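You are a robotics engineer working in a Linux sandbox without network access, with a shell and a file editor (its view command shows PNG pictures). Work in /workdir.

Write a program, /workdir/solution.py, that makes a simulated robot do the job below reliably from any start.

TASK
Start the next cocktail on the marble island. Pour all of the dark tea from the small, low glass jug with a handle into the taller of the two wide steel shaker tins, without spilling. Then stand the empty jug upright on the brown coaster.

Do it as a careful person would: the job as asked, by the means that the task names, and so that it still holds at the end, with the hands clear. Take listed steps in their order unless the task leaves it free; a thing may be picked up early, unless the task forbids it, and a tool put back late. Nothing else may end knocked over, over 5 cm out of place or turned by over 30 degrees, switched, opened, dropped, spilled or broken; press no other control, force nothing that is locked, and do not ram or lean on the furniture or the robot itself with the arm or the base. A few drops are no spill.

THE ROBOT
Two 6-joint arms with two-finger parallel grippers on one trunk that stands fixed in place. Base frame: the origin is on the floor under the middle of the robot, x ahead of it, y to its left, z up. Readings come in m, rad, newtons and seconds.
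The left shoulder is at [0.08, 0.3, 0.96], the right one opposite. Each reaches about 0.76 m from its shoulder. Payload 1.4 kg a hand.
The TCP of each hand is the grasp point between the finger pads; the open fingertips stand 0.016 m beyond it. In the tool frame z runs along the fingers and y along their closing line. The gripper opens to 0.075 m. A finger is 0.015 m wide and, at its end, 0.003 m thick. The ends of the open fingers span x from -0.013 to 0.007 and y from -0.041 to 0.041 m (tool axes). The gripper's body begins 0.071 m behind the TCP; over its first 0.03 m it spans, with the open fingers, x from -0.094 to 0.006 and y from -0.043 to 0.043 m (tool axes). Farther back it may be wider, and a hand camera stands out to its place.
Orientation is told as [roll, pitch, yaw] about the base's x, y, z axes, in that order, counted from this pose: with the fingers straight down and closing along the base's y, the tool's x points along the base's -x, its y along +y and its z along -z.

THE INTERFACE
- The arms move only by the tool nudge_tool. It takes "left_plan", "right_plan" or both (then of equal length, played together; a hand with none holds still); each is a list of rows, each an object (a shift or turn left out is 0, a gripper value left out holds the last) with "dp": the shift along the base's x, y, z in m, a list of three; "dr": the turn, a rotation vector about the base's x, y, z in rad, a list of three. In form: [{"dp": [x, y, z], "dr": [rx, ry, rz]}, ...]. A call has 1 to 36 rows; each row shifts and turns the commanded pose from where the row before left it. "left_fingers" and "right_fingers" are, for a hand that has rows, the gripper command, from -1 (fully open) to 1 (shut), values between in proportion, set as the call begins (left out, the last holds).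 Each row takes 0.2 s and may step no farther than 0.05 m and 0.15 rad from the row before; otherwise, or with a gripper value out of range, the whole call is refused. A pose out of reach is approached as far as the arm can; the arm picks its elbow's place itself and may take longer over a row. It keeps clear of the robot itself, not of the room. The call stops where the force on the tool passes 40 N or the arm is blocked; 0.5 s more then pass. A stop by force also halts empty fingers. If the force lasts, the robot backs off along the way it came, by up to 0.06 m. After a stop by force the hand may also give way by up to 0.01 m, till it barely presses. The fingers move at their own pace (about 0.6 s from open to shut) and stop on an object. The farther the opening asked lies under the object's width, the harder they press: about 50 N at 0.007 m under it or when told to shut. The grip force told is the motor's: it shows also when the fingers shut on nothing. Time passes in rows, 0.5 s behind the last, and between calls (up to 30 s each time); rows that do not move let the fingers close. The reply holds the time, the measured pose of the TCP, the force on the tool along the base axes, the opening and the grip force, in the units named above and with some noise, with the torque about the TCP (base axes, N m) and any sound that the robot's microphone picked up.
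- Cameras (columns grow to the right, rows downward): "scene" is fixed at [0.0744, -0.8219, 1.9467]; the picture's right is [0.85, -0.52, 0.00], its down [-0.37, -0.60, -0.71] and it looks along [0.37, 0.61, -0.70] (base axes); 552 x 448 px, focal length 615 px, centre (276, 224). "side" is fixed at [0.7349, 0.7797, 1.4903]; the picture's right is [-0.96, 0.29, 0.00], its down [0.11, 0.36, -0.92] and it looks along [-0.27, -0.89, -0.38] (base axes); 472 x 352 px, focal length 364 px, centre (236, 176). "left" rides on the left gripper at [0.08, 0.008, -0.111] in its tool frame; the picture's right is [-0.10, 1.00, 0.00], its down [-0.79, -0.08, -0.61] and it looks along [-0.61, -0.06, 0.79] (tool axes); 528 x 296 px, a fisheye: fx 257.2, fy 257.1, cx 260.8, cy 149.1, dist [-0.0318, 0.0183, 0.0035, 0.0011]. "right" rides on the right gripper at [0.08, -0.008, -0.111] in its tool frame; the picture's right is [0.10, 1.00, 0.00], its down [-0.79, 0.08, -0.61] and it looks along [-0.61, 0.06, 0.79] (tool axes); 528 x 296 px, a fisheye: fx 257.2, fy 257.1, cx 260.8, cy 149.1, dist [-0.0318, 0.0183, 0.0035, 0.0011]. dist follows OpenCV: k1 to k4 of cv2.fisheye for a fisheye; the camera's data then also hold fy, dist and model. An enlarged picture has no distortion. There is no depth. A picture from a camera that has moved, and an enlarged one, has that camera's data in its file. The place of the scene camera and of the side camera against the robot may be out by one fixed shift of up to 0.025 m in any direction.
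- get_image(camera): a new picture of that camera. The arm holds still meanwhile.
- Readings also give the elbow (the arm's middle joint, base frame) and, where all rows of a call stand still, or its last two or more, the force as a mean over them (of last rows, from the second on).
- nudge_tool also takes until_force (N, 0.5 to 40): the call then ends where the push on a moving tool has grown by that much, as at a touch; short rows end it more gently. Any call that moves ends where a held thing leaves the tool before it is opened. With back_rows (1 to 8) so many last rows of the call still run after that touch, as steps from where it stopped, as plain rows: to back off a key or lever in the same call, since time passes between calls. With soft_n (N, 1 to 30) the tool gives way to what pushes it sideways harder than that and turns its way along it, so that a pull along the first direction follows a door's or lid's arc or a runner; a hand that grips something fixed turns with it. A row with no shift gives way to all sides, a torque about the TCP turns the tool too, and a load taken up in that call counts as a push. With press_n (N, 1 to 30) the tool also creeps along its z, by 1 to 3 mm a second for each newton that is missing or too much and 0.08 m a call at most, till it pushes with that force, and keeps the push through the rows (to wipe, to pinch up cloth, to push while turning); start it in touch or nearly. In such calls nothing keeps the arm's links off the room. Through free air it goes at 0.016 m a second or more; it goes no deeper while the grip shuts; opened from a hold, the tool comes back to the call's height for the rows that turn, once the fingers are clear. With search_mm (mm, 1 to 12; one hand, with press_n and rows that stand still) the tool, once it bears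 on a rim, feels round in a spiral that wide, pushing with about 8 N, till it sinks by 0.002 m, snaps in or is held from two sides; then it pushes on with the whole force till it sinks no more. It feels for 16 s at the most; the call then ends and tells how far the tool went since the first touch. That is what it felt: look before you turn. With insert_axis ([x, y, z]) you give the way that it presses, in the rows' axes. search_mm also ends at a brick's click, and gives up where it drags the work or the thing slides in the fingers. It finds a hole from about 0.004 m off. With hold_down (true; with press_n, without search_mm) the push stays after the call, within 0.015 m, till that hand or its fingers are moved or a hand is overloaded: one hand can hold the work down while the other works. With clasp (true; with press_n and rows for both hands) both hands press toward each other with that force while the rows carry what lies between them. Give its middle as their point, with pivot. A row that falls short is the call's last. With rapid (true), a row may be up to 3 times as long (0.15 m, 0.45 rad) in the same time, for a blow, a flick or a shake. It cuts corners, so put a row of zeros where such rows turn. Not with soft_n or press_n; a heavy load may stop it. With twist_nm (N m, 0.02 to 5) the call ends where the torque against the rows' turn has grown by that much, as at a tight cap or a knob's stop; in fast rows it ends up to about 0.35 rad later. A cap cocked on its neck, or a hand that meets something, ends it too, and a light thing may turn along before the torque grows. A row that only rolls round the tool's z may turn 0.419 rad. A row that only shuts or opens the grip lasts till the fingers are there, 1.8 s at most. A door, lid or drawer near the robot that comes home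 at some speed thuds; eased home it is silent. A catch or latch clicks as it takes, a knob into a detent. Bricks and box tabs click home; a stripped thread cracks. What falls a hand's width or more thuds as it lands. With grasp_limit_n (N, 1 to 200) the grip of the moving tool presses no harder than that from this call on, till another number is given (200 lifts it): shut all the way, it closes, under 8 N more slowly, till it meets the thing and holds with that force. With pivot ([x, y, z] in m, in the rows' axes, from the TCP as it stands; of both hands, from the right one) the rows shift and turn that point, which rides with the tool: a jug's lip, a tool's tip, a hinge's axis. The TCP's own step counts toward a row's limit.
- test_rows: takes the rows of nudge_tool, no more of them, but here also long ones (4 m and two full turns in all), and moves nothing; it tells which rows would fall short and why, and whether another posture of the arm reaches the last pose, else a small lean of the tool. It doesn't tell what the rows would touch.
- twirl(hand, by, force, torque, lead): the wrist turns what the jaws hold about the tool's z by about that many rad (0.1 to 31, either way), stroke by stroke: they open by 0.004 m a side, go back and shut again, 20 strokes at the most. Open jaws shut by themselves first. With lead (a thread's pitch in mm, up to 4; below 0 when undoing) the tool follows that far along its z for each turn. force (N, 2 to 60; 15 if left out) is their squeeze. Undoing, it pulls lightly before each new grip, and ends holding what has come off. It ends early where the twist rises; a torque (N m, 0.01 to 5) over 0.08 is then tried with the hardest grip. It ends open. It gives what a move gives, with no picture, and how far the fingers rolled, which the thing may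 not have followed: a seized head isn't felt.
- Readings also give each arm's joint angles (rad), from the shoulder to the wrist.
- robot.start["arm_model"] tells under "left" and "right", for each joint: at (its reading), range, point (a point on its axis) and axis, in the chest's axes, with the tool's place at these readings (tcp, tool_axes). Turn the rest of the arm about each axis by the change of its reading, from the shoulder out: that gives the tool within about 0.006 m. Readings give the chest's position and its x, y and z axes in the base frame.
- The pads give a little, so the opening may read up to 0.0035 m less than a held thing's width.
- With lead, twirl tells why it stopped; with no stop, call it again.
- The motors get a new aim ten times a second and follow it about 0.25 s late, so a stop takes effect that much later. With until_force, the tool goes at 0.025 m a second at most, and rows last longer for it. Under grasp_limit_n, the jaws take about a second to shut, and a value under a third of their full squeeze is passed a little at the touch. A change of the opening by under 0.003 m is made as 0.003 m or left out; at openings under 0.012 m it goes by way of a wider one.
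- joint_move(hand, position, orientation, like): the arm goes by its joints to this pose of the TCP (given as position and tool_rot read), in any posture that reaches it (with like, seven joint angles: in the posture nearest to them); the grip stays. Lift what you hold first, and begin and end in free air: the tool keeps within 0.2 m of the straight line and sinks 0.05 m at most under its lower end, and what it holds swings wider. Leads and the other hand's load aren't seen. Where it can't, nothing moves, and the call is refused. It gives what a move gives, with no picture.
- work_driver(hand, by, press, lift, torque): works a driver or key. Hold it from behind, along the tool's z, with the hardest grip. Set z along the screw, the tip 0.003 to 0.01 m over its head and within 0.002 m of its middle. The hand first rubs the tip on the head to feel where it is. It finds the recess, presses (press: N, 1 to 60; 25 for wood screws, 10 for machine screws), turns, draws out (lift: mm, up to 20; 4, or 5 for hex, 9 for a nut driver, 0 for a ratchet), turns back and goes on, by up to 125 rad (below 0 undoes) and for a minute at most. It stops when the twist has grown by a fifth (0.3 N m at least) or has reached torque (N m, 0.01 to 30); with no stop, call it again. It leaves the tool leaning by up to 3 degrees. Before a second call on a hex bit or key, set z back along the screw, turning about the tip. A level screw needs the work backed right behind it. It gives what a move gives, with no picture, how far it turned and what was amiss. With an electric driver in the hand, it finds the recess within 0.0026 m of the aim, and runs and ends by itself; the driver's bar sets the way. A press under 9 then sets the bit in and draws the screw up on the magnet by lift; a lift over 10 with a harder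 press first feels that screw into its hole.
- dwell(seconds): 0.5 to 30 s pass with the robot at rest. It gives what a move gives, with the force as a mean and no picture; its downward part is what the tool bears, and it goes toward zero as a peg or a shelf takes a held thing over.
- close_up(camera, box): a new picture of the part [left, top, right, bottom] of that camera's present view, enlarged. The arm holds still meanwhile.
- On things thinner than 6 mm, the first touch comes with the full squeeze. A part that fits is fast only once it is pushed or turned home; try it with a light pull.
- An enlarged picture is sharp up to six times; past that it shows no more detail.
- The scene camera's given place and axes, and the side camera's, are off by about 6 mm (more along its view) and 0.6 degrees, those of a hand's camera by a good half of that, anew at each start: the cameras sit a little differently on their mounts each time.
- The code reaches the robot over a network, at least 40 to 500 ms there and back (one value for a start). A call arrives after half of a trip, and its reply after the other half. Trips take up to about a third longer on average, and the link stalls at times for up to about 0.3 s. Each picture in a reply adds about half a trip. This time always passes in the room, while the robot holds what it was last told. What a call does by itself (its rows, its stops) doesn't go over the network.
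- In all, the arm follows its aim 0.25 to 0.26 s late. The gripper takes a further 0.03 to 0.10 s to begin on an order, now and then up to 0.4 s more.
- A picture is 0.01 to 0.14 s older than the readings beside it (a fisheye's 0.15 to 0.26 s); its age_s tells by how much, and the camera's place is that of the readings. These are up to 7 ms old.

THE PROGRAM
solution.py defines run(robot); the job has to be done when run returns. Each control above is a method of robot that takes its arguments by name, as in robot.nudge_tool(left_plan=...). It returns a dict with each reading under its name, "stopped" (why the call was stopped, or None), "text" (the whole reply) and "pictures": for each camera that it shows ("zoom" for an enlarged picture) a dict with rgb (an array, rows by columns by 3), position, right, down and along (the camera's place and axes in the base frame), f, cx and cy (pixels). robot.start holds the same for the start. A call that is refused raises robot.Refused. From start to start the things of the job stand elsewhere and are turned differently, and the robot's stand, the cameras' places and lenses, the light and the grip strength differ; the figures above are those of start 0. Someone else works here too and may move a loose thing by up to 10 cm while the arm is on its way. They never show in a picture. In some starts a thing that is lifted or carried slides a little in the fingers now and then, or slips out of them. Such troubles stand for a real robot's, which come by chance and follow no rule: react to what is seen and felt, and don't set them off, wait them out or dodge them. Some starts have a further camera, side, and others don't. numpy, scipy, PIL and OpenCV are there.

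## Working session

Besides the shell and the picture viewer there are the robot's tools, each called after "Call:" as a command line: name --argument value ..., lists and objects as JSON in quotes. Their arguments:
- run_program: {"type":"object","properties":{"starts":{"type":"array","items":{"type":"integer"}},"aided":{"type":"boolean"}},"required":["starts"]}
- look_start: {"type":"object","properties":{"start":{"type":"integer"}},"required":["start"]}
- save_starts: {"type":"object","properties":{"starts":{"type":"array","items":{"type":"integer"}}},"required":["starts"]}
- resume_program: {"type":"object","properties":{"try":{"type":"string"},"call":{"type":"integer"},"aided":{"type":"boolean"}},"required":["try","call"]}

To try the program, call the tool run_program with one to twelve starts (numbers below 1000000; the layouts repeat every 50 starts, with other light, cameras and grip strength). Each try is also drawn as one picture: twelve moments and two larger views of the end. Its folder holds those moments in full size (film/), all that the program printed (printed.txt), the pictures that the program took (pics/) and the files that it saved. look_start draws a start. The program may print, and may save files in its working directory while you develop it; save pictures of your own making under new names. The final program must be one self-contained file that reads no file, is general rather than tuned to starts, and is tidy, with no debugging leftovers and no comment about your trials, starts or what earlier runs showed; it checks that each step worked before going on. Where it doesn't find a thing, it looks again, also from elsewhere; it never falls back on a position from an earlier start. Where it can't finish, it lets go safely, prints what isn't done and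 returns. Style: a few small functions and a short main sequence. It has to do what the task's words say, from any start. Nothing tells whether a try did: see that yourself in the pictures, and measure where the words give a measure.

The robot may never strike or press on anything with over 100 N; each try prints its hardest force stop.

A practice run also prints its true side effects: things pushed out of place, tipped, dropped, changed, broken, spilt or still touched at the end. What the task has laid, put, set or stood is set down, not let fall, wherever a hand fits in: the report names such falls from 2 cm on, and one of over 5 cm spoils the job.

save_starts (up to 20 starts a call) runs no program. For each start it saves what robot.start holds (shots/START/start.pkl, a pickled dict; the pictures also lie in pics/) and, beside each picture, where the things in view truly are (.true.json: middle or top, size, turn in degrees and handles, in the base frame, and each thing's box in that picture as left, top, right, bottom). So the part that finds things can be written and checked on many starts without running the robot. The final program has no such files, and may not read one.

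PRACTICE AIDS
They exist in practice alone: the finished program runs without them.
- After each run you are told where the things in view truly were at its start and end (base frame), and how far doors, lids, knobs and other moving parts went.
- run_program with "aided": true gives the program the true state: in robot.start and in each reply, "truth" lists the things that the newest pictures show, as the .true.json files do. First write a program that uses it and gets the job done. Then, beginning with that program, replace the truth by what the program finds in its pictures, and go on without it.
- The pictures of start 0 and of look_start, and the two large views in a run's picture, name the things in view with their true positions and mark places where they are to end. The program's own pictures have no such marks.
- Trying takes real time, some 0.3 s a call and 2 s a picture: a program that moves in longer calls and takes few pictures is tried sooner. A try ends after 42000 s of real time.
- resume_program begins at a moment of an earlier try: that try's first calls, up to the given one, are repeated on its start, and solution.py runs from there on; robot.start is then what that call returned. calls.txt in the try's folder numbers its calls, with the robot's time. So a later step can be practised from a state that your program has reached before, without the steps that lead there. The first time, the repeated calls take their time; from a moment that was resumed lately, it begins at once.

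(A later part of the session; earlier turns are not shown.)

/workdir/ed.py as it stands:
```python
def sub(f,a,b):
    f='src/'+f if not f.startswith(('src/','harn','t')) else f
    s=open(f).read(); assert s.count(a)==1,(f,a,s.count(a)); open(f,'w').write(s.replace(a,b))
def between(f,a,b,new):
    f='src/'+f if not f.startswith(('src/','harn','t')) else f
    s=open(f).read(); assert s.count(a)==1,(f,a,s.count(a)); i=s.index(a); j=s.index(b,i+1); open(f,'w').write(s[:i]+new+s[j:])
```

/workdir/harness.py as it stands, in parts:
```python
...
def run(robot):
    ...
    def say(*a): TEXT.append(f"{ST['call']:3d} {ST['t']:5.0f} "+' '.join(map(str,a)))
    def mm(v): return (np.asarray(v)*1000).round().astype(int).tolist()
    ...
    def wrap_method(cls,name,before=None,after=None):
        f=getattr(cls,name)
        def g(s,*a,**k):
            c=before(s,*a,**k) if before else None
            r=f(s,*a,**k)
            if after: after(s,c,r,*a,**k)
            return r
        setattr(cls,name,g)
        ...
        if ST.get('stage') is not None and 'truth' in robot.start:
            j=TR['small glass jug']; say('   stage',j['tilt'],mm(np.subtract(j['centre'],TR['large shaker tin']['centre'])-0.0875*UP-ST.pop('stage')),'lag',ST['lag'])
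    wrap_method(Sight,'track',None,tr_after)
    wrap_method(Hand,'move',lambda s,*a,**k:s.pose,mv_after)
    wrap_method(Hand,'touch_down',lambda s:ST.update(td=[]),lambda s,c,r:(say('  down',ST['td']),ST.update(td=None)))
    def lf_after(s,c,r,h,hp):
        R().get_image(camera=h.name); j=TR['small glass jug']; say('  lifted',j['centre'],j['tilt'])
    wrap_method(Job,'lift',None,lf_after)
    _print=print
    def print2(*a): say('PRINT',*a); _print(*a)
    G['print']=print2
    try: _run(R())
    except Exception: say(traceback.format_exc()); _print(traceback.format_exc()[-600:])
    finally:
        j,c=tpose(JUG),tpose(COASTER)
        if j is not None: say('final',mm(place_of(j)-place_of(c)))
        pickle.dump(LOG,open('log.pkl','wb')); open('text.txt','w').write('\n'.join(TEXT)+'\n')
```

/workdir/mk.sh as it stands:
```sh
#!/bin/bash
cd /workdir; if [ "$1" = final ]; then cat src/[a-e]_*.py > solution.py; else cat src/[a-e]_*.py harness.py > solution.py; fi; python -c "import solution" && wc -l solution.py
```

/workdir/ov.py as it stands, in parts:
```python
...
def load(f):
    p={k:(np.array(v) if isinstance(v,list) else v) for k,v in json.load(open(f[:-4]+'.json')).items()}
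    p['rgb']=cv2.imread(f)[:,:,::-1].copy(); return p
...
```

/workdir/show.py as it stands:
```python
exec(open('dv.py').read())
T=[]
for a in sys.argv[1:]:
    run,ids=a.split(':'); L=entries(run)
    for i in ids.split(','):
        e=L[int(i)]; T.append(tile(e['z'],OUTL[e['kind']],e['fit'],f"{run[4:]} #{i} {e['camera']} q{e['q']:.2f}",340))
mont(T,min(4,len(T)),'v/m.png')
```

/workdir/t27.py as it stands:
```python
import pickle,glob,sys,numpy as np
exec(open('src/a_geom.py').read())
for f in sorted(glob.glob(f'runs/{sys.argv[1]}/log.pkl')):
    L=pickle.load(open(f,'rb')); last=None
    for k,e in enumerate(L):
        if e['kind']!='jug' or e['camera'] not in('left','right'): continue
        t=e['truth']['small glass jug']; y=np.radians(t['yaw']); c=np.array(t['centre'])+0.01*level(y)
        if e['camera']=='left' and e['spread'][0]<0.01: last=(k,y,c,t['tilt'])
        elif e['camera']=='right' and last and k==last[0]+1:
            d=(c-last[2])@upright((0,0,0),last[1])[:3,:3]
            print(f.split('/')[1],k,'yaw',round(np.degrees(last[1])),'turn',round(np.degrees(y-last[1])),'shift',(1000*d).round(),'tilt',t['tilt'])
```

```bash
cd /workdir && sed -n '/land/,$p' runs/036_start14/text.txt | cut -c1-170 | head -60; grep -A1 -B3 STOP runs/036_start15/text.txt | cut -c1-260
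```

```text
116   214 land
118   214   #34 scene coaster s20 q0.29  -guess [1, -3, 3] -true [-6, 18, 3] 
118   214 put right [620, 2, 915] -7
126   233   down [-10, -8, -4, -1, 0]
129   240   put off by [0, 3, -12]
129   240 survey
132   244   #35 scene tall tin s20 q0.32  -guess [4, -7, 21] -true [1, 7, 21] 
134   244   #36 scene jug s20 q0.24  -guess [6, -13, 30] -true [2, 8, 18] yaw-1 tilt1
136   244   #37 scene coaster s20 q0.29  -guess [1, -3, 4] -true [-6, 18, 4] 
136   244 survey
138   244   #38 scene tall tin s20 q0.32  -guess [3, -6, 18] -true [0, 8, 18] 
140   244   #39 scene jug s20 q0.23  -guess [3, -11, 18] -true [2, 7, 19] yaw-1 tilt1
142   244   #40 scene coaster s20 q0.29  -guess [0, -3, 4] -true [-6, 18, 4] 
142   244 take left H 35 off [-3, 30, -18]
145   258   #41 left jug s13 q0.22  -guess [1, -6, -1] -true [0, 12, 0] yaw0 tilt5
147   258   #42 scene tall tin s20 q0.32  -guess [3, -6, 18] -true [0, 8, 18] 
150   266   #43 left jug s8 q0.17  -guess [0, 7, -1] -true [-2, 24, 0] yaw1 tilt5
158   284 PRINT Trouble while standing the jug on the coaster: the fingers got no firm hold.
158   284 let_go
162   295 land
162   295 survey
164   295   #44 scene tall tin s20 q0.32  -guess [3, -6, 18] -true [0, 8, 18] 
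166   295   #45 scene jug s20 q0.21  -guess [3, -9, 20] -true [2, 4, 20] yaw-1 tilt0
168   295   #46 scene coaster s20 q0.30  -guess [1, -4, 5] -true [-6, 17, 5] 
168   295 survey
170   295   #47 scene tall tin s20 q0.33  -guess [3, -6, 18] -true [0, 8, 18] 
172   295   #48 scene jug s20 q0.21  -guess [3, -10, 18] -true [2, 6, 18] yaw-0 tilt1
174   295   #49 scene coaster s20 q0.29  -guess [0, -3, 4] -true [-6, 17, 4] 
174   295 take left H 63 off [-4, 30, -11]
177   309   #50 left jug s13 q0.23  -guess [-3, -3, 10] -true [-4, 13, 10] yaw0 tilt4
179   309   #51 scene tall tin s20 q0.32  -guess [3, -5, 17] -true [0, 8, 17] 
182   316   #52 left jug s8 q0.20  -guess [0, 3, 0] -true [-1, 19, 1] yaw0 tilt4
188   330   miss [1, 1, -2] 6 50 
191   334   #53 grip q0.19 [4, 7, 28] rot [1.0, 3.0, 0.0] gap 0.0065 true tilt 5 z 0.912 p 67 tea 0.04
194   341   down [-2, -2, 0]
197   347 PRINT Trouble while standing the jug on the coaster: the jug slid in the fingers as it was lifted.
197   347 let_go
201   359 land
201   359 survey
203   359   #54 scene tall tin s20 q0.32  -guess [4, -7, 22] -true [1, 7, 22] 
205   359   #55 scene jug s20 q0.21  -guess [4, -9, 13] -true [0, 8, 16] yaw-1 tilt1
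207   359   #56 scene coaster s20 q0.30  -guess [1, -2, 3] -true [-6, 18, 3] 
207   359 survey
209   359   #57 scene tall tin s20 q0.32  -guess [3, -6, 18] -true [0, 8, 18] 
211   359   #58 scene jug s20 q0.21  -guess [4, -11, 19] -true [1, 6, 19] yaw-1 tilt1
213   359   #59 scene coaster s20 q0.27  -guess [2, -6, 8] -true [-5, 15, 8] 
213   359 take left H 89 off [-2, 31, -14]
216   374   #60 left jug s13 q0.23  -guess [0, -4, 7] -true [-2, 13, 7] yaw-1 tilt4
218   374   #61 scene tall tin s20 q0.32  -guess [4, -6, 19] -true [0, 8, 19] 
221   381   #62 left jug s8 q0.20  -guess [0, 3, 0] -true [-3, 19, 1] yaw-1 tilt4
226   393   miss [4, 0, 2] 6 50 
229   397   #63 grip q0.19 [3, 7, 3] rot [0.0, 5.0, 1.0] gap 0.006 true tilt 4 z 0.942 p 67 tea 0.01
232   404   #64 left coaster s13 q0.28  -guess [8, -1, 5] -true [2, 20, 5] 
233   404   #65 grip q0.16 [2, 6, 4] rot [-0.0, 6.0, 1.0] gap 0.006 true tilt 2 z 0.985 p 264 tea 0.04
233   404 put left [592, 211, 921] -13
240   418   down [-8, -8, -5, -1, 0]
243   425   put off by [0, 0, -9]
245   426   #66 left jug s13 q0.18  -guess [5, -2, 11] -true [-6, 22, 3] yaw-1 tilt3
246   426   #67 left coaster s13 q0.20  -guess [-3, 1, 2] -true [-10, 22, 2] 
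247   432 final [7, -3, 6]
 49   103   two 274 gaps 5 3 56 56
 50   105   two 315 gaps 5 3 56 56
 51   105   #13 grip q0.18 [4, -3, 4] rot [-1.0, 5.0, -1.0] gap 0.0054 true tilt 16 z 1.113 p 315 tea 0.13
 54   114   STOP left  ["row 8: the arm can't take that pose from this posture; short by 0.004 m and 0.0 rad)"] [0.74, 0.51, 0.0, 0.3, 1.16, 1.7, -0.03]
 55   116   STOP left  ["row 3: the arm can't take that pose from this posture; short by 0.006 m and 0.0 rad)"] [0.74, 0.5, 0.0, 0.27, 1.16, 1.7, -0.04]
 57   120   lifted [0.415, -0.041, 1.161] 15
```

```bash
cd /workdir && ls runs/036_start14 runs/036_start14/film | head -30; sed -n 148,162p runs/036_start14/calls.txt | cut -c1-220; python show.py 036_start14:41,43,52,53
```

```text
runs/036_start14:
calls.txt
film
film.png
log.pkl
pics
printed.txt
solution.py
text.txt

runs/036_start14/film:
00_0s.png
01_29s.png
02_72s.png
03_109s.png
04_167s.png
05_244s.png
06_261s.png
07_296s.png
08_303s.png
09_361s.png
10_368s.png
11_432s.png
148 264.6 s nudge_tool
149 265.8 s dwell
150 266.0 s close_up
151 269.8 s nudge_tool
152 272.3 s nudge_tool
153 274.2 s nudge_tool
154 276.1 s nudge_tool
155 278.0 s nudge_tool
156 279.8 s nudge_tool
157 281.7 s nudge_tool
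158 283.6 s nudge_tool
159 285.3 s nudge_tool
160 287.2 s nudge_tool
161 290.5 s nudge_tool
162 294.8 s nudge_tool
```

View /workdir/v/m.png

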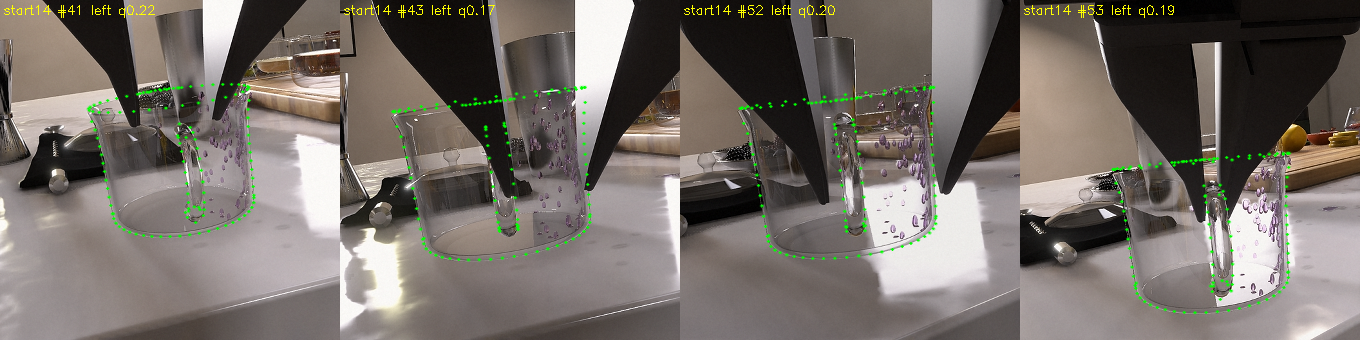

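```bash
cd /workdir && python - <<'EOF'
import pickle
L=pickle.load(open('runs/036_start14/log.pkl','rb'))
for e in (L[0],L[-1]):
    for n in ('small glass jug','large shaker tin'): print(e['truth'][n])
EOF
```

```text
{'name': 'small glass jug', 'centre': [0.614, -0.094, 0.948], 'size': [0.12, 0.092, 0.067], 'yaw': -20.0, 'tilt': 0, 'foot_top_z': [0.915, 0.982]}
{'name': 'large shaker tin', 'centre': [0.611, -0.248, 1.003], 'size': [0.093, 0.093, 0.175], 'yaw': -12.0, 'tilt': 0, 'foot_top_z': [0.915, 1.09]}
{'name': 'small glass jug', 'centre': [0.594, 0.19, 0.954], 'size': [0.12, 0.092, 0.067], 'yaw': -12.0, 'tilt': 0, 'foot_top_z': [0.921, 0.988]}
{'name': 'large shaker tin', 'centre': [0.611, -0.248, 1.003], 'size': [0.093, 0.093, 0.175], 'yaw': -12.0, 'tilt': 0, 'foot_top_z': [0.915, 1.09]}
```

View /workdir/runs/036_start14/film.png

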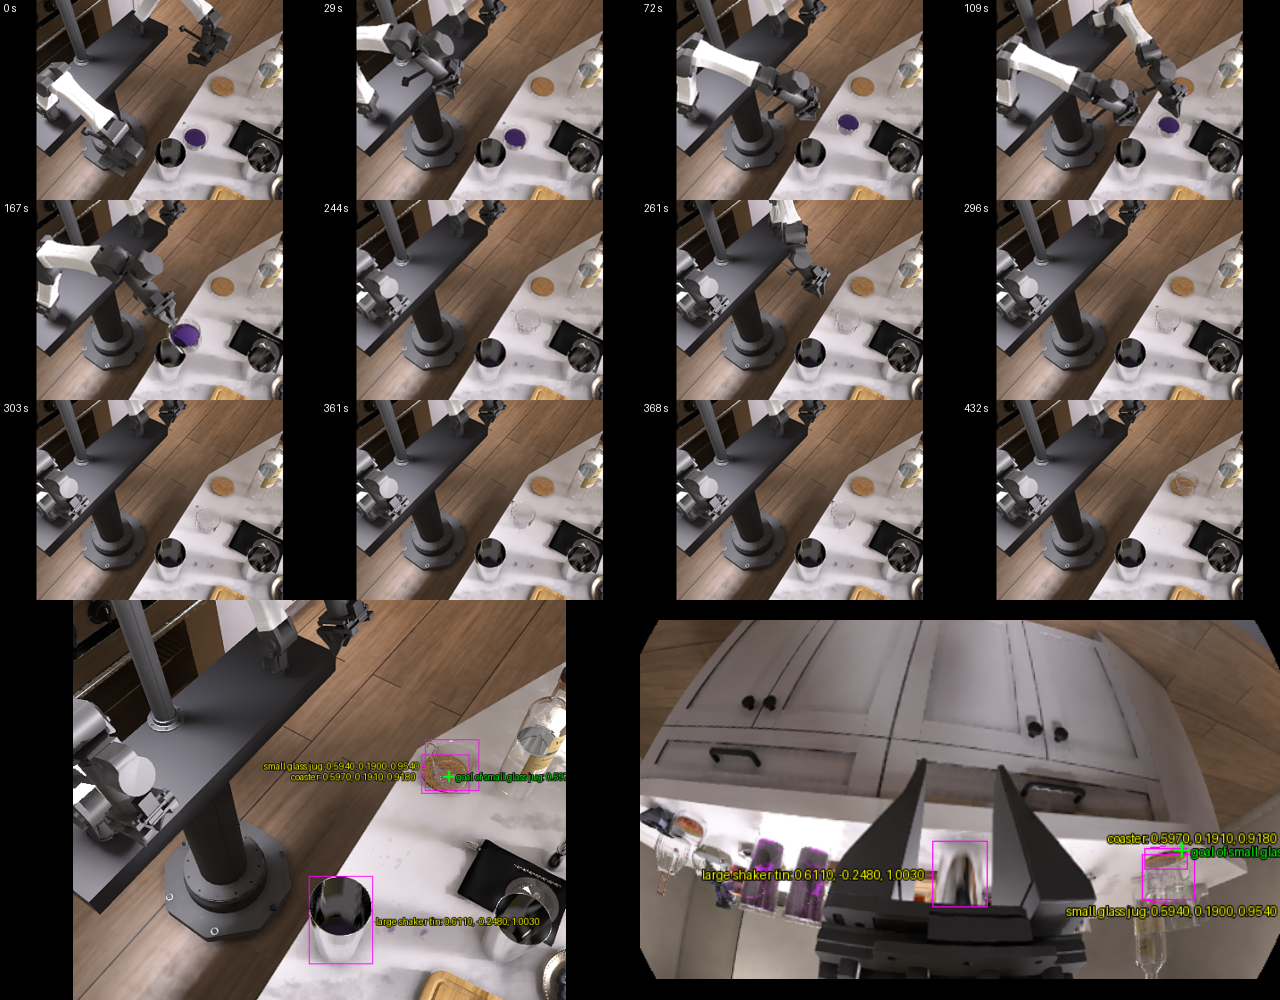

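```bash
cd /workdir && python - <<'EOF'
from ed import *
sub('harness.py',"    _print=print\n","""    wrap_method(Hand,'open_to',None,lambda s,c,r,*a,**k:ST.setdefault('gaps',[]).append((mm(s.gap),round(s.squeeze))))
    wrap_method(Hand,'shut',lambda s:ST.update(gaps=[]),lambda s,c,r:len(ST['gaps'])>3 and say('  shut',ST['gaps']))
    _print=print
""")
EOF
./mk.sh
```

```text
1140 solution.py
```

Call:
run_program --starts '[18,19,20,21,22,23,24,25,26,27]' --aided true

```text
start 18: the program ran to its end; ended at 253 s after 136 calls; force stops 0; side effects: none; picture: runs/037_start18/film.png
truly, at the start (base frame, m): small glass jug middle [0.638, 0.004, 0.948], turned 90.0 degrees; large shaker tin middle [0.56, -0.189, 1.003], turned 21.0 degrees; coaster middle [0.529, 0.174, 0.918], turned 173.0 degrees; vodka bottle middle [0.68, 0.293, 1.067], turned 82.0 degrees; tall cocktail glass middle [0.65, -0.473, 0.994], turned 90.0 degrees; ice cube middle [0.635, -0.467, 1.054], turned 71.0 degrees; ice cube middle [0.665, -0.464, 1.055], turned -56.0 degrees; tall cocktail glass middle [0.646, -0.572, 0.994], turned 90.0 degrees; long bar spoon middle [0.807, 0.123, 0.921], turned -175.0 degrees; wooden cork stopper middle [0.68, 0.293, 1.219], turned 82.0 degrees; steel jigger middle [0.814, 0.172, 0.976], turned 90.0 degrees; black napkin middle [0.778, 0.076, 0.917], its own corners [[0.871, 0.01, 0.916], [0.872, 0.016, 0.917], [0.864, 0.014, 0.918], [0.864, 0.016, 0.919]], 26% lying open
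truly, at the end (base frame, m): small glass jug middle [0.516, 0.169, 0.954], turned 45.0 degrees; large shaker tin middle [0.56, -0.189, 1.003], turned 21.0 degrees; coaster middle [0.529, 0.174, 0.918], turned 173.0 degrees; ice cube middle [0.635, -0.467, 1.054], turned 71.0 degrees; vodka bottle middle [0.68, 0.293, 1.067], turned 82.0 degrees; tall cocktail glass middle [0.65, -0.473, 0.994], turned 90.0 degrees; ice cube middle [0.665, -0.464, 1.055], turned -56.0 degrees
truly, parts that move: island barware drawer slides from 0 (shut) to 400 (open) mm: 0 at the start, 0 to 0 on the way, 0 at the end

start 19: the program ran to its end; ended at 247 s after 135 calls; force stops 0; side effects: none; picture: runs/037_start19/film.png
truly, at the start (base frame, m): small glass jug middle [0.556, 0.017, 0.948], turned -19.0 degrees; large shaker tin middle [0.63, -0.136, 1.003], turned 165.0 degrees; coaster middle [0.516, 0.229, 0.918], turned -87.0 degrees; vodka bottle middle [0.68, 0.293, 1.067], turned 82.0 degrees; tall cocktail glass middle [0.65, -0.473, 0.994], turned 90.0 degrees; ice cube middle [0.635, -0.467, 1.054], turned 71.0 degrees; ice cube middle [0.665, -0.464, 1.055], turned -56.0 degrees; tall cocktail glass middle [0.646, -0.572, 0.994], turned 90.0 degrees; ice cube middle [0.636, -0.565, 1.055], turned 70.0 degrees; ice cube middle [0.661, -0.573, 1.057], turned -94.0 degrees; long bar spoon middle [0.807, 0.123, 0.921], turned -175.0 degrees; wooden cork stopper middle [0.68, 0.293, 1.219], turned 82.0 degrees; steel jigger middle [0.814, 0.172, 0.976], turned 90.0 degrees; black napkin middle [0.778, 0.076, 0.917], its own corners [[0.871, 0.01, 0.916], [0.872, 0.016, 0.917], [0.864, 0.014, 0.918], [0.864, 0.016, 0.919]], 26%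 lying open
truly, at the end (base frame, m): small glass jug middle [0.504, 0.218, 0.954], turned 48.0 degrees; large shaker tin middle [0.63, -0.136, 1.003], turned 164.0 degrees; coaster middle [0.516, 0.229, 0.918], turned -87.0 degrees; ice cube middle [0.635, -0.467, 1.054], turned 71.0 degrees; vodka bottle middle [0.68, 0.293, 1.067], turned 82.0 degrees; tall cocktail glass middle [0.65, -0.473, 0.994], turned 90.0 degrees; ice cube middle [0.665, -0.464, 1.055], turned -56.0 degrees
truly, parts that move: island barware drawer slides from 0 (shut) to 400 (open) mm: 0 at the start, 0 to 0 on the way, 0 at the end

start 20: the program ran to its end; ended at 1990 s after 1130 calls; force stops 0; side effects: none; picture: runs/037_start20/film.png
truly, at the start (base frame, m): small glass jug middle [0.589, 0.122, 0.948], turned 178.0 degrees; large shaker tin middle [0.583, -0.138, 1.003], turned 165.0 degrees; coaster middle [0.513, 0.312, 0.918], turned 80.0 degrees; tall cocktail glass middle [0.65, -0.373, 0.994], turned 90.0 degrees; ice cube middle [0.635, -0.367, 1.054], turned 71.0 degrees; tall cocktail glass middle [0.646, -0.472, 0.994], turned 90.0 degrees; ice cube middle [0.665, -0.364, 1.055], turned -56.0 degrees; vodka bottle middle [0.68, 0.393, 1.067], turned 82.0 degrees; ice cube middle [0.636, -0.465, 1.055], turned 70.0 degrees; ice cube middle [0.661, -0.473, 1.057], turned -94.0 degrees; long bar spoon middle [0.807, 0.223, 0.921], turned -175.0 degrees; black napkin middle [0.778, 0.176, 0.917], its own corners [[0.871, 0.11, 0.916], [0.872, 0.116, 0.917], [0.864, 0.114, 0.918], [0.864, 0.116, 0.919]], 26% lying open; steel jigger middle [0.814, 0.272, 0.976], turned 90.0 degrees; lime wedge middle [0.808, -0.391, 0.95],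 turned -130.0 degrees; island barware drawer middle [0.748, 0.075, 0.763], slid to 0.0 (shut 0.0, open 0.4); wide glass lid middle [0.809, 0.166, 0.935], turned 90.0 degrees
truly, at the end (base frame, m): small glass jug middle [0.604, 0.077, 0.948], turned 56.0 degrees; large shaker tin middle [0.583, -0.138, 1.003], turned 165.0 degrees; coaster middle [0.513, 0.312, 0.918], turned 80.0 degrees; ice cube middle [0.635, -0.367, 1.054], turned 71.0 degrees; tall cocktail glass middle [0.65, -0.373, 0.994], turned 90.0 degrees; ice cube middle [0.636, -0.465, 1.055], turned 70.0 degrees; ice cube middle [0.665, -0.364, 1.055], turned -56.0 degrees; tall cocktail glass middle [0.646, -0.472, 0.994], turned 90.0 degrees; vodka bottle middle [0.68, 0.393, 1.067], turned 82.0 degrees; ice cube middle [0.661, -0.473, 1.057], turned -94.0 degrees
truly, parts that move: island barware drawer slides from 0 (shut) to 400 (open) mm: 0 at the start, 0 to 0 on the way, 0 at the end
Trouble while pouring the tea into the tall tin: the right arm has no clear way.
Trouble while pouring the tea into the tall tin: the jug stands badly for this grip.
Trouble while pouring the tea into the tall tin: the jug's handle could not be brought within reach.
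Trouble while pouring the tea into the tall tin: the jug's handle could not be brought within reach.
Trouble while pouring the tea into the tall tin: the jug stands badly for this grip.
Trouble while pouring the tea into the tall tin: the jug's handle could not be brought within reach.
Trouble while pouring the tea into the tall tin: the jug's handle could not be brought within reach.
Trouble while pouring the tea into the tall tin: the jug stands badly for this grip.
Trouble while pouring the tea into the tall tin: the jug's handle could not be brought within reach.
Trouble while pouring the tea into the tall tin: the jug's handle could not be brought within reach.
Not done: pouring the tea into the tall tin and standing the jug on the coaster

start 21: the program ran to its end; ended at 335 s after 190 calls; force stops 0; side effects: none; picture: runs/037_start21/film.png
truly, at the start (base frame, m): small glass jug middle [0.545, -0.017, 0.948], turned 126.0 degrees; large shaker tin middle [0.555, -0.17, 1.003], turned 163.0 degrees; coaster middle [0.47, 0.217, 0.918], turned -10.0 degrees; tall cocktail glass middle [0.6, -0.423, 0.994], turned 90.0 degrees; ice cube middle [0.585, -0.417, 1.054], turned 71.0 degrees; vodka bottle middle [0.63, 0.343, 1.067], turned 82.0 degrees; ice cube middle [0.615, -0.414, 1.055], turned -56.0 degrees; tall cocktail glass middle [0.596, -0.522, 0.994], turned 90.0 degrees; ice cube middle [0.586, -0.515, 1.055], turned 70.0 degrees; ice cube middle [0.611, -0.523, 1.057], turned -94.0 degrees; long bar spoon middle [0.757, 0.173, 0.921], turned -175.0 degrees
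truly, at the end (base frame, m): small glass jug middle [0.461, 0.208, 0.954], turned 52.0 degrees; large shaker tin middle [0.555, -0.17, 1.003], turned 163.0 degrees; coaster middle [0.47, 0.217, 0.918], turned -10.0 degrees; ice cube middle [0.585, -0.417, 1.054], turned 71.0 degrees; tall cocktail glass middle [0.6, -0.423, 0.994], turned 90.0 degrees; vodka bottle middle [0.63, 0.343, 1.067], turned 82.0 degrees; ice cube middle [0.615, -0.414, 1.055], turned -56.0 degrees; ice cube middle [0.586, -0.515, 1.055], turned 70.0 degrees; tall cocktail glass middle [0.596, -0.522, 0.994], turned 90.0 degrees; ice cube middle [0.611, -0.523, 1.057], turned -94.0 degrees; wooden cork stopper middle [0.63, 0.343, 1.219], turned 82.0 degrees
truly, parts that move: island barware drawer slides from 0 (shut) to 400 (open) mm: 0 at the start, 0 to 0 on the way, 0 at the end
Trouble while pouring the tea into the tall tin: the jug stands badly for this grip.

start 22: the program ran to its end; ended at 926 s after 522 calls; force stops 0; side effects: none; picture: runs/037_start22/film.png
truly, at the start (base frame, m): small glass jug middle [0.688, -0.046, 0.948], turned 90.0 degrees; large shaker tin middle [0.678, -0.184, 1.003], turned -102.0 degrees; coaster middle [0.603, 0.22, 0.918], turned 31.0 degrees; vodka bottle middle [0.73, 0.243, 1.067], turned 82.0 degrees; tall cocktail glass middle [0.7, -0.523, 0.994], turned 90.0 degrees; ice cube middle [0.685, -0.517, 1.054], turned 71.0 degrees; ice cube middle [0.715, -0.514, 1.055], turned -56.0 degrees
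truly, at the end (base frame, m): small glass jug middle [0.591, 0.222, 0.954], turned -10.0 degrees; large shaker tin middle [0.678, -0.184, 1.003], turned -102.0 degrees; coaster middle [0.603, 0.22, 0.918], turned 31.0 degrees
truly, parts that move: island barware drawer slides from 0 (shut) to 400 (open) mm: 0 at the start, 0 to 0 on the way, 0 at the end
Trouble while pouring the tea into the tall tin: the jug stands badly for this grip.
Trouble while pouring the tea into the tall tin: the jug stands badly for this grip.
Trouble while pouring the tea into the tall tin: the jug stands badly for this grip.

start 23: the program ran to its end; ended at 666 s after 476 calls; force stops 0; side effects: tea jug tipped; spilled 134 ml or g; something was spilt; picture: runs/037_start23/film.png
truly, at the start (base frame, m): small glass jug middle [0.63, 0.028, 0.948], turned 115.0 degrees; large shaker tin middle [0.668, -0.175, 1.003], turned 34.0 degrees; coaster middle [0.607, 0.301, 0.918], turned -2.0 degrees; tall cocktail glass middle [0.7, -0.423, 0.994], turned 90.0 degrees; ice cube middle [0.685, -0.417, 1.054], turned 71.0 degrees; vodka bottle middle [0.73, 0.343, 1.067], turned 82.0 degrees; ice cube middle [0.715, -0.414, 1.055], turned -56.0 degrees; tall cocktail glass middle [0.696, -0.522, 0.994], turned 90.0 degrees; long bar spoon middle [0.857, 0.173, 0.921], turned -175.0 degrees
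truly, at the end (base frame, m): small glass jug middle [0.564, -0.001, 0.959], turned 126.0 degrees; large shaker tin middle [0.668, -0.175, 1.003], turned 34.0 degrees; coaster middle [0.607, 0.301, 0.918], turned -2.0 degrees; ice cube middle [0.685, -0.417, 1.054], turned 71.0 degrees
truly, parts that move: island barware drawer slides from 0 (shut) to 400 (open) mm: 0 at the start, 0 to 0 on the way, 0 at the end
Trouble while pouring the tea into the tall tin: the fingers did not get to the jug.
Trouble while pouring the tea into the tall tin: the jug stands badly for this grip.
Trouble while pouring the tea into the tall tin: the left hand lost sight of the jug.
Trouble while pouring the tea into the tall tin: the left hand lost sight of the jug.
Trouble while pouring the tea into the tall tin: the left hand lost sight of the jug.
Trouble while pouring the tea into the tall tin: the jug is no longer in front of the fingers.
Trouble while pouring the tea into the tall tin: the right hand lost sight of the jug.
Trouble while pouring the tea into the tall tin: the jug is no longer in front of the fingers.
Trouble while pouring the tea into the tall tin: the right hand lost sight of the jug.
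Trouble while pouring the tea into the tall tin: the right hand lost sight of the jug.
Not done: pouring the tea into the tall tin and standing the jug on the coaster

start 24: the program ran to its end; ended at 265 s after 172 calls; force stops 0; side effects: none; picture: runs/037_start24/film.png
truly, at the start (base frame, m): small glass jug middle [0.608, 0.012, 0.948], turned -79.0 degrees; large shaker tin middle [0.667, -0.139, 1.003], turned -107.0 degrees; coaster middle [0.586, 0.163, 0.918], turned -13.0 degrees; vodka bottle middle [0.73, 0.293, 1.067], turned 82.0 degrees; tall cocktail glass middle [0.7, -0.473, 0.994], turned 90.0 degrees; ice cube middle [0.685, -0.467, 1.054], turned 71.0 degrees; ice cube middle [0.715, -0.464, 1.055], turned -56.0 degrees; tall cocktail glass middle [0.696, -0.572, 0.994], turned 90.0 degrees
truly, at the end (base frame, m): small glass jug middle [0.572, 0.152, 0.954], turned 41.0 degrees; large shaker tin middle [0.667, -0.139, 1.003], turned -107.0 degrees; coaster middle [0.587, 0.163, 0.918], turned -13.0 degrees
truly, parts that move: island barware drawer slides from 0 (shut) to 400 (open) mm: 0 at the start, 0 to 0 on the way, 0 at the end

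start 25: the program ran to its end; ended at 271 s after 166 calls; force stops 0; side effects: none; picture: runs/037_start25/film.png
truly, at the start (base frame, m): small glass jug middle [0.688, -0.046, 0.948], turned 90.0 degrees; large shaker tin middle [0.619, -0.225, 1.003], turned -114.0 degrees; coaster middle [0.622, 0.114, 0.918], turned -176.0 degrees; vodka bottle middle [0.73, 0.243, 1.067], turned 82.0 degrees; tall cocktail glass middle [0.7, -0.523, 0.994], turned 90.0 degrees; ice cube middle [0.685, -0.517, 1.054], turned 71.0 degrees; ice cube middle [0.715, -0.514, 1.055], turned -56.0 degrees
truly, at the end (base frame, m): small glass jug middle [0.615, 0.112, 0.954], turned 33.0 degrees; large shaker tin middle [0.619, -0.225, 1.003], turned -114.0 degrees; coaster middle [0.621, 0.114, 0.918], turned -176.0 degrees
truly, parts that move: island barware drawer slides from 0 (shut) to 400 (open) mm: 0 at the start, 0 to 0 on the way, 0 at the end

start 26: the program ran to its end; ended at 308 s after 186 calls; force stops 0; side effects: none; picture: runs/037_start26/film.png
truly, at the start (base frame, m): small glass jug middle [0.614, 0.028, 0.948], turned -1.0 degrees; large shaker tin middle [0.585, -0.128, 1.003], turned 133.0 degrees; coaster middle [0.533, 0.152, 0.918], turned 92.0 degrees; vodka bottle middle [0.68, 0.293, 1.067], turned 82.0 degrees; tall cocktail glass middle [0.65, -0.473, 0.994], turned 90.0 degrees; ice cube middle [0.635, -0.467, 1.054], turned 71.0 degrees; ice cube middle [0.665, -0.464, 1.055], turned -56.0 degrees; tall cocktail glass middle [0.646, -0.572, 0.994], turned 90.0 degrees; ice cube middle [0.636, -0.565, 1.055], turned 70.0 degrees; ice cube middle [0.661, -0.573, 1.057],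 turned -94.0 degrees; long bar spoon middle [0.807, 0.123, 0.921], turned -175.0 degrees; wooden cork stopper middle [0.68, 0.293, 1.219], turned 82.0 degrees; steel jigger middle [0.814, 0.172, 0.976], turned 90.0 degrees; black napkin middle [0.778, 0.076, 0.917], its own corners [[0.871, 0.01, 0.916], [0.872, 0.016, 0.917], [0.864, 0.014, 0.918], [0.864, 0.016, 0.919]], 26% lying open
truly, at the end (base frame, m): small glass jug middle [0.51, 0.155, 0.954], turned 45.0 degrees; large shaker tin middle [0.585, -0.128, 1.003], turned 133.0 degrees; coaster middle [0.525, 0.161, 0.918], turned 91.0 degrees; ice cube middle [0.635, -0.467, 1.054], turned 71.0 degrees; vodka bottle middle [0.68, 0.293, 1.067], turned 82.0 degrees; tall cocktail glass middle [0.65, -0.473, 0.994], turned 90.0 degrees; ice cube middle [0.665, -0.464, 1.055], turned -56.0 degrees
truly, parts that move: island barware drawer slides from 0 (shut) to 400 (open) mm: 0 at the start, 0 to 0 on the way, 0 at the end
Trouble while pouring the tea into the tall tin: the fingers did not get to the jug.
moved: coaster
Trouble while standing the jug on the coaster: the jug is not seen on the middle of the coaster.

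start 27: the program ran to its end; ended at 958 s after 570 calls; force stops 0; side effects: tea jug was dropped, not set down; picture: runs/037_start27/film.png
truly, at the start (base frame, m): small glass jug middle [0.608, 0.056, 0.948], turned 90.0 degrees; large shaker tin middle [0.605, -0.117, 1.003], turned -149.0 degrees; coaster middle [0.535, 0.242, 0.918], turned -76.0 degrees; tall cocktail glass middle [0.65, -0.423, 0.994], turned 90.0 degrees; vodka bottle middle [0.68, 0.343, 1.067], turned 82.0 degrees; tall cocktail glass middle [0.646, -0.522, 0.994], turned 90.0 degrees; long bar spoon middle [0.807, 0.173, 0.921], turned -175.0 degrees; black napkin middle [0.778, 0.126, 0.917], its own corners [[0.871, 0.06, 0.916], [0.872, 0.066, 0.917], [0.864, 0.064, 0.918], [0.864, 0.066, 0.919]], 26% lying open; steel jigger middle [0.814, 0.222, 0.976], turned 90.0 degrees; lime wedge middle [0.808, -0.441, 0.95], turned -130.0 degrees; wooden cork stopper middle [0.68, 0.343, 1.219], turned 82.0 degrees
truly, at the end (base frame, m): small glass jug middle [0.228, 0.17, 0.033], turned -50.0 degrees; large shaker tin middle [0.605, -0.117, 1.003], turned -150.0 degrees; coaster middle [0.535, 0.242, 0.918], turned -76.0 degrees; tall cocktail glass middle [0.65, -0.423, 0.994], turned 90.0 degrees; vodka bottle middle [0.68, 0.347, 1.067], turned 76.0 degrees
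truly, parts that move: island barware drawer slides from 0 (shut) to 400 (open) mm: 0 at the start, 0 to 0 on the way, 0 at the end
Trouble while standing the jug on the coaster: the right hand does not reach the coaster.
Trouble while standing the jug on the coaster: the jug slipped out of the fingers.
Trouble while standing the jug on the coaster: the jug slid in the fingers as it was lifted.
Trouble while standing the jug on the coaster: the jug is no longer in front of the fingers.
Trouble while standing the jug on the coaster: the fingers got no firm hold.
Trouble while standing the jug on the coaster: the fingers got no firm hold.
Trouble while standing the jug on the coaster: the left arm has no clear way.
Trouble while standing the jug on the coaster: the left arm has no clear way.
Trouble while standing the jug on the coaster: the left arm has no clear way.
Trouble while standing the jug on the coaster: the jug is no longer in front of the fingers.
Not done: standing the jug on the coaster
```

```bash
cd /workdir; head -90 runs/037_start20/text.txt | grep -v -E "scene (tall tin|coaster)" | cut -c1-190
```

```text
  0     0 pour
  0     0 survey
  6     5   #1 scene jug s20 q0.21  -guess [-2, -6, 4] -true [1, 14, 4] yaw-2 tilt0
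 13    16   #3 scene jug s20 q0.21  -guess [-2, -4, 4] -true [1, 13, 5] yaw-1 tilt0
 14    16   #4 left jug s25 q0.21  -guess [-1, -30, 0] -true [2, -12, 1] yaw-0 tilt4
 20    28   #5 scene jug s20 q0.21  -guess [5, 9, -8] -true [8, 27, -8] yaw-2 tilt0
 21    28   #6 right jug s25 q0.18  -guess [-12, -19, -21] -true [-8, -1, -21] yaw-2 tilt2
 22    35 take left W-48 49 off [-1, 31, 0]
 25    40   #7 left jug s13 q0.22  -guess [-2, 15, -4] -true [3, 33, -4] yaw-1 tilt1
 30    47   #9 left jug s8 q0.23  -guess [2, 3, 3] -true [7, 21, 4] yaw-1 tilt1
 35    58   miss [-5, 4, 3] 8 56 
 41    75   slid 178.0 -> 90.0 wanted 71
 41    75 survey
 46    79   #11 scene jug s20 q0.18  -guess [8, -6, -9] -true [5, 16, 5] yaw-0 tilt0
 48    79 take left W32 59 off [-1, 12, 2]
 51    88   #13 left jug s13 q0.27  -guess [-1, -6, 2] -true [6, 15, 2] yaw-1 tilt2
 56    94   #15 left jug s8 q0.27  -guess [3, 4, 2] -true [11, 25, 2] yaw-0 tilt1
 61   107   miss [-2, -3, 1] 6 56 
 66   118   slid 90.0 -> 66.0 wanted 45
 66   118 survey
 71   122   #17 scene jug s20 q0.21  -guess [16, 1, -11] -true [8, 17, 4] yaw-1 tilt0
 73   122 take left W42 87 off [-2, 14, 0]
 76   130   #19 left jug s13 q0.28  -guess [1, -7, 2] -true [11, 14, 2] yaw3 tilt1
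 82   138   #21 left jug s8 q0.23  -guess [0, 5, 2] -true [10, 25, 2] yaw2 tilt3
 87   150   miss [-1, -5, 3] 8 56 
 87   150 take right H 13 off [10, 16, 13]
 90   156   #22 right jug s13 q0.17  -guess [24, 3, 7] -true [19, 22, 6] yaw1 tilt6
 90   156 PRINT Trouble while pouring the tea into the tall tin: the right arm has no clear way.
 90   156 let_go
 98   180 pour
 98   180 survey
102   180   #24 scene jug s20 q0.18  -guess [17, 12, -7] -true [12, 29, -6] yaw0 tilt0
104   180 take left W32 75 off [-1, 16, -2]
107   189   #26 left jug s13 q0.27  -guess [0, -5, -1] -true [9, 18, 0] yaw3 tilt1
112   196   #28 left jug s8 q0.25  -guess [2, 5, 1] -true [11, 27, 2] yaw-0 tilt2
117   208   miss [-4, -3, 1] 7 56 
122   220   slid 82.0 -> 52.0 wanted 37
122   220 survey
127   223   #30 scene jug s20 q0.20  -guess [16, 6, -13] -true [11, 22, -1] yaw-1 tilt0
129   223 take left W42 105 off [-1, 16, -1]
132   232   #32 left jug s13 q0.25  -guess [4, -8, 1] -true [14, 13, 2] yaw4 tilt2
137   238   #34 left jug s8 q0.25  -guess [-1, 5, 2] -true [9, 25, 2] yaw3 tilt3
142   251   miss [-1, -6, 3] 7 56 
142   251 take right H 14 off [-13, 13, 10]
145   256   #35 right jug s13 q0.19  -guess [3, -7, 2] -true [-3, 16, 2] yaw2 tilt4
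147   256 PRINT Trouble while pouring the tea into the tall tin: the jug stands badly for this grip.
147   256 let_go
155   282 pour
155   282 survey
159   282   #38 scene jug s20 q0.21  -guess [13, -5, 4] -true [7, 17, 4] yaw-0 tilt0
161   282 take left W32 99 off [-1, 18, -3]
164   291   #40 left jug s13 q0.27  -guess [1, -4, 0] -true [10, 18, 0] yaw3 tilt3
169   298   #42 left jug s8 q0.26  -guess [2, 5, 2] -true [11, 26, 2] yaw1 tilt2
174   310   miss [-2, -2, -2] 6 56 
179   321   slid 69.0 -> 62.0 wanted 31
179   321 survey
184   325   #44 scene jug s20 q0.21  -guess [13, 2, -12] -true [7, 16, 5] yaw-0 tilt0
186   325 take left W32 102 off [-1, 17, -4]
189   334   #46 left jug s13 q0.26  -guess [0, -5, 1] -true [9, 15, 2] yaw-1 tilt5
194   341   #48 left jug s8 q0.27  -guess [4, 4, 1] -true [13, 24, 2] yaw-1 tilt4
198   352   miss [-3, -2, 2] 5 56 
203   362   slid 62.0 -> 60.0 wanted 39
203   362 survey
208   366   #50 scene jug s20 q0.21  -guess [15, -2, -10] -true [7, 17, 5] yaw-0 tilt0
210   366 take left W32 102 off [0, 17, -4]
213   375   #52 left jug s13 q0.28  -guess [1, -5, 0] -true [11, 16, 0] yaw2 tilt1
```

```bash
cd /workdir && head -75 runs/037_start23/text.txt | grep -v -E "scene (tall tin|coaster)" | cut -c1-190
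```

```text
  0     0 pour
  0     0 survey
  6     5   #1 scene jug s20 q0.24  -guess [-8, -10, 7] -true [-9, 4, 7] yaw0 tilt1
 13    15   #3 scene jug s20 q0.25  -guess [-2, -3, 5] -true [-9, 5, 6] yaw1 tilt0
 14    15   #4 left jug s25 q0.18  -guess [11, -3, 14] -true [5, 5, 15] yaw-0 tilt2
 20    27   #5 scene jug s20 q0.24  -guess [-3, -4, 7] -true [-10, 4, 7] yaw1 tilt0
 21    27   #6 right jug s25 q0.28  -guess [-14, -18, -47] -true [-21, -10, -47] yaw1 tilt3
 22    33 take right W52 31 off [6, 12, 28]
 25    38   #7 right jug s13 q0.21  -guess [18, 8, 6] -true [11, 16, 6] yaw4 tilt1
 32    48   #9 right jug s8 q0.17  -guess [10, 1, 8] -true [3, 9, 8] yaw4 tilt2
 33    52   STOP right  ['row 6: the arm is stretched; short by 0.006 m and 0.0 rad)'] [0.41, 1.2, 0.0, 0.32, 0.89, 0.76, -0.78]
 35    54   STOP right  ['row 3: the arm is stretched; short by 0.004 m and 0.017 rad)'] [0.42, 1.22, 0.0, 0.29, 0.88, 0.77, -0.77]
 35    54 PRINT Trouble while pouring the tea into the tall tin: the fingers did not get to the jug.
 35    54 let_go
 37    60   STOP right  ['row 1: the arm is stretched; short by 0.0 m and 0.07 rad)'] [0.42, 1.23, 0.0, 0.27, 0.94, 0.78, -0.77]
 38    61   STOP right  ['row 1: the arm is stretched; short by 0.025 m and 0.0 rad)'] [0.42, 1.23, 0.0, 0.27, 0.93, 0.78, -0.77]
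 39    65 pour
 39    65 survey
 43    65   #11 scene jug s20 q0.05 REJECT -guess [20, -2, 31] -true [80, 36, 20] yaw-133 tilt0
 44    65   #12 scene jug s50 q0.10  -guess [-69, -35, -2] -true [-8, 3, -12] yaw13 tilt2
 46    65 take left W128 47 off [-8, 0, -9]
 49    75   #14 left jug s13 q0.08 REJECT -guess [4, 4, 18] -true [-5, 7, 7] yaw15 tilt2
 51    75   #15 scene jug s20 q0.10  -guess [3, 4, -9] -true [-6, 7, -19] yaw16 tilt0
 53    80   #16 left jug s25 q0.10  -guess [-35, 31, 19] -true [-44, 34, 9] yaw45 tilt2
 55    80 PRINT Trouble while pouring the tea into the tall tin: the jug stands badly for this grip.
 55    80 let_go
 59    94 pour
 59    94 survey
 63    94   #19 scene jug s20 q0.11  -guess [2, 2, -4] -true [-8, 5, -15] yaw16 tilt0
 65    94 take left W128 68 off [26, -32, -28]
 68   102   #21 left jug s13 q0.09 REJECT -guess [-3, 22, 2] -true [-12, 25, -8] yaw16 tilt4
 70   102   #22 scene jug s20 q0.10  -guess [2, 4, -7] -true [-7, 6, -18] yaw16 tilt0
 72   106   #23 left jug s25 q0.09 REJECT -guess [-19, 22, 11] -true [-28, 24, 0] yaw21 tilt6
 75   110   #24 left jug s13 q0.08 REJECT -guess [2, 21, 1] -true [-8, 23, -10] yaw18 tilt4
 77   110   #25 scene jug s20 q0.10  -guess [3, 4, -9] -true [-7, 7, -19] yaw16 tilt0
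 79   114   #26 left jug s25 q0.09 REJECT -guess [-2, 22, 2] -true [-11, 24, -9] yaw16 tilt5
 82   118   #27 left jug s13 q0.09 REJECT -guess [2, 22, 1] -true [-7, 24, -10] yaw18 tilt6
 84   118   #28 scene jug s20 q0.10  -guess [2, 3, -6] -true [-7, 6, -17] yaw16 tilt0
 86   122   #29 left jug s25 q0.07 REJECT -guess [-5, 20, 3] -true [-14, 22, -8] yaw15 tilt4
 89   126   #30 left jug s13 q0.08 REJECT -guess [2, 23, 0] -true [-7, 25, -11] yaw48 tilt3
 91   126   #31 scene jug s20 q0.10  -guess [3, 6, -11] -true [-6, 8, -22] yaw17 tilt0
 93   131   #32 left jug s25 q0.09 REJECT -guess [-2, 21, 1] -true [-12, 24, -10] yaw20 tilt6
 93   131 PRINT Trouble while pouring the tea into the tall tin: the left hand lost sight of the jug.
 93   131 let_go
 97   144 pour
 97   144 survey
101   144   #34 scene jug s20 q0.10  -guess [3, 5, -8] -true [-6, 7, -19] yaw16 tilt0
108   154   #36 scene jug s20 q0.11  -guess [3, 4, -8] -true [-7, 7, -19] yaw16 tilt0
109   154   #37 left jug s25 q0.11  -guess [-3, 14, 35] -true [-12, 16, 24] yaw14 tilt7
110   160 take left W128 60 off [14, -22, -21]
113   165   #38 left jug s13 q0.08 REJECT -guess [-12, 32, 7] -true [-21, 35, -3] yaw17 tilt2
115   165   #39 scene jug s20 q0.10  -guess [1, 3, -6] -true [-8, 6, -17] yaw16 tilt0
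117   169   #40 left jug s25 q0.08 REJECT -guess [-9, 32, 6] -true [-19, 35, -4] yaw17 tilt2
120   173   #41 left jug s13 q0.08 REJECT -guess [-8, 15, 7] -true [-18, 18, -4] yaw36 tilt2
122   173   #42 scene jug s20 q0.11  -guess [3, 4, -8] -true [-7, 7, -19] yaw16 tilt0
124   177   #43 left jug s25 q0.08 REJECT -guess [2, 30, 1] -true [-8, 33, -9] yaw23 tilt3
127   181   #44 left jug s13 q0.08 REJECT -guess [-15, 12, 12] -true [-24, 14, 1] yaw18 tilt2
129   181   #45 scene jug s20 q0.11  -guess [2, 4, -7] -true [-7, 6, -18] yaw16 tilt0
131   185   #46 left jug s25 q0.08 REJECT -guess [6, 33, 0] -true [-3, 36, -11] yaw20 tilt3
134   189   #47 left jug s13 q0.08 REJECT -guess [-14, 12, 9] -true [-23, 15, -2] yaw40 tilt3
136   189   #48 scene jug s20 q0.10  -guess [2, 3, -6] -true [-7, 6, -17] yaw16 tilt0
138   193   #49 left jug s25 q0.07 REJECT -guess [4, 32, 0] -true [-6, 35, -10] yaw22 tilt2
138   193 PRINT Trouble while pouring the tea into the tall tin: the left hand lost sight of the jug.
138   193 let_go
142   208 pour
```

```bash
cd /workdir && cat > t29.py <<'EOF'
import glob,re,sys
for f in sorted(sum((glob.glob(f'runs/{p}/text.txt') for p in sys.argv[1:]),[])):
    o=[]
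    for l in open(f):
        t=l[10:].strip()
        if t.startswith('take'): tk=t.split()[1][0]+t.split()[2]
        if t.startswith('miss'): ms=t[5:].replace(', ',',').rsplit(' ',1)[0]
        m=re.match(r'slid (\S+) -> (\S+) wanted (\S+)',t)
        if m and 'W' in tk:
            a,b,c=map(float,m.groups()); w=lambda x:(x+180)%360-180
            o.append(f"{tk} {ms} want{w(c-a):.0f} got{w(b-a):.0f}")
    if o: print(f.split('/')[1][:3],f.split('/')[1][9:],' | '.join(o[:6]))
EOF
python t29.py '032*' '034*' '036*' '037*'; python t27.py '03[67]*' | awk '{print $1,$4,$6}' | tr '\n' ';' | sed 's/_start/:/g' | cut -c1-1500
```

```text
032 12 rW [1,-7,10] 7 want-51 got-51
032 4 lW [-3,-3,0] 7 want-65 got-82
032 8 lW [-1,-1,1] 7 want-38 got-36
032 9 lW [-2,-4,3] 7 want-60 got-68
034 38 rW-87 [-2,3,-1] 7 want81 got80 | lW133 [4,0,6] 9 want90 got84
034 4 lW43 [-5,-5,2] 6 want-68 got-84
034 7 lW-93 [2,6,2] 6 want89 got106
036 13 lW-82 [1,3,0] 6 want74 got57
036 2 rW-38 [-4,-1,5] 4 want-38 got-24 | rW32 [-1,-2,3] 6 want-76 got-64
036 5 lW138 [0,-3,1] 8 want-45 got-50
037 18 lW138 [2,-3,3] 6 want-45 got-60
037 20 lW-48 [-5,4,3] 8 want-107 got-88 | lW32 [-2,-3,1] 6 want-45 got-24 | lW32 [-4,-3,1] 7 want-45 got-30 | lW32 [-2,-2,-2] 6 want-38 got-7 | lW32 [-3,-2,2] 5 want-23 got-2 | lW32 [-2,-3,4] 5 want-23 got-2
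037 21 lW-38 [-4,2,1] 7 want-99 got-82 | rW72 [1,-4,3] 6 want-29 got-30
037 22 rW42 [0,-3,2] 7 want-30 got-29 | lW32 [-3,-4,-1] 10 want-30 got-2 | rW82 [3,-5,6] 7 want-16 got-14 | lW32 [-1,-4,4] 7 want-23 got-11 | lW42 [0,-4,5] 7 want-16 got-4 | lW32 [0,-2,2] 7 want-15 got-1
037 24 lW-42 [-1,3,1] 8 want22 got18
037 25 rW52 [-1,-4,0] 8 want-37 got-27 | lW32 [-3,-3,5] 7 want-37 got-36
037 26 lW32 [-3,-5,3] 7 want-53 got-44
037 27 lW32 [-5,-5,4] 6 want-66 got-53
036:13 14 13;036:14 34 8;036:15 -4 12;036:16 27 5;036:17 3 6;036:17 11 9;036:2 28 7;036:3 43 1;036:5 40 -1;036:5 34 0;037:18 30 11;037:19 6 1;037:20 66 16;037:20 52 16;037:20 50 16;037:20 55 18;037:21 126 27;037:21 41 17;037:22 45 15;037:22 45 10;037:22 44 11;037:22 42 12;037:24 7 4;037:25 27 -2;037:26 -1 1;037:26 38 1;037:27 37 1;
```

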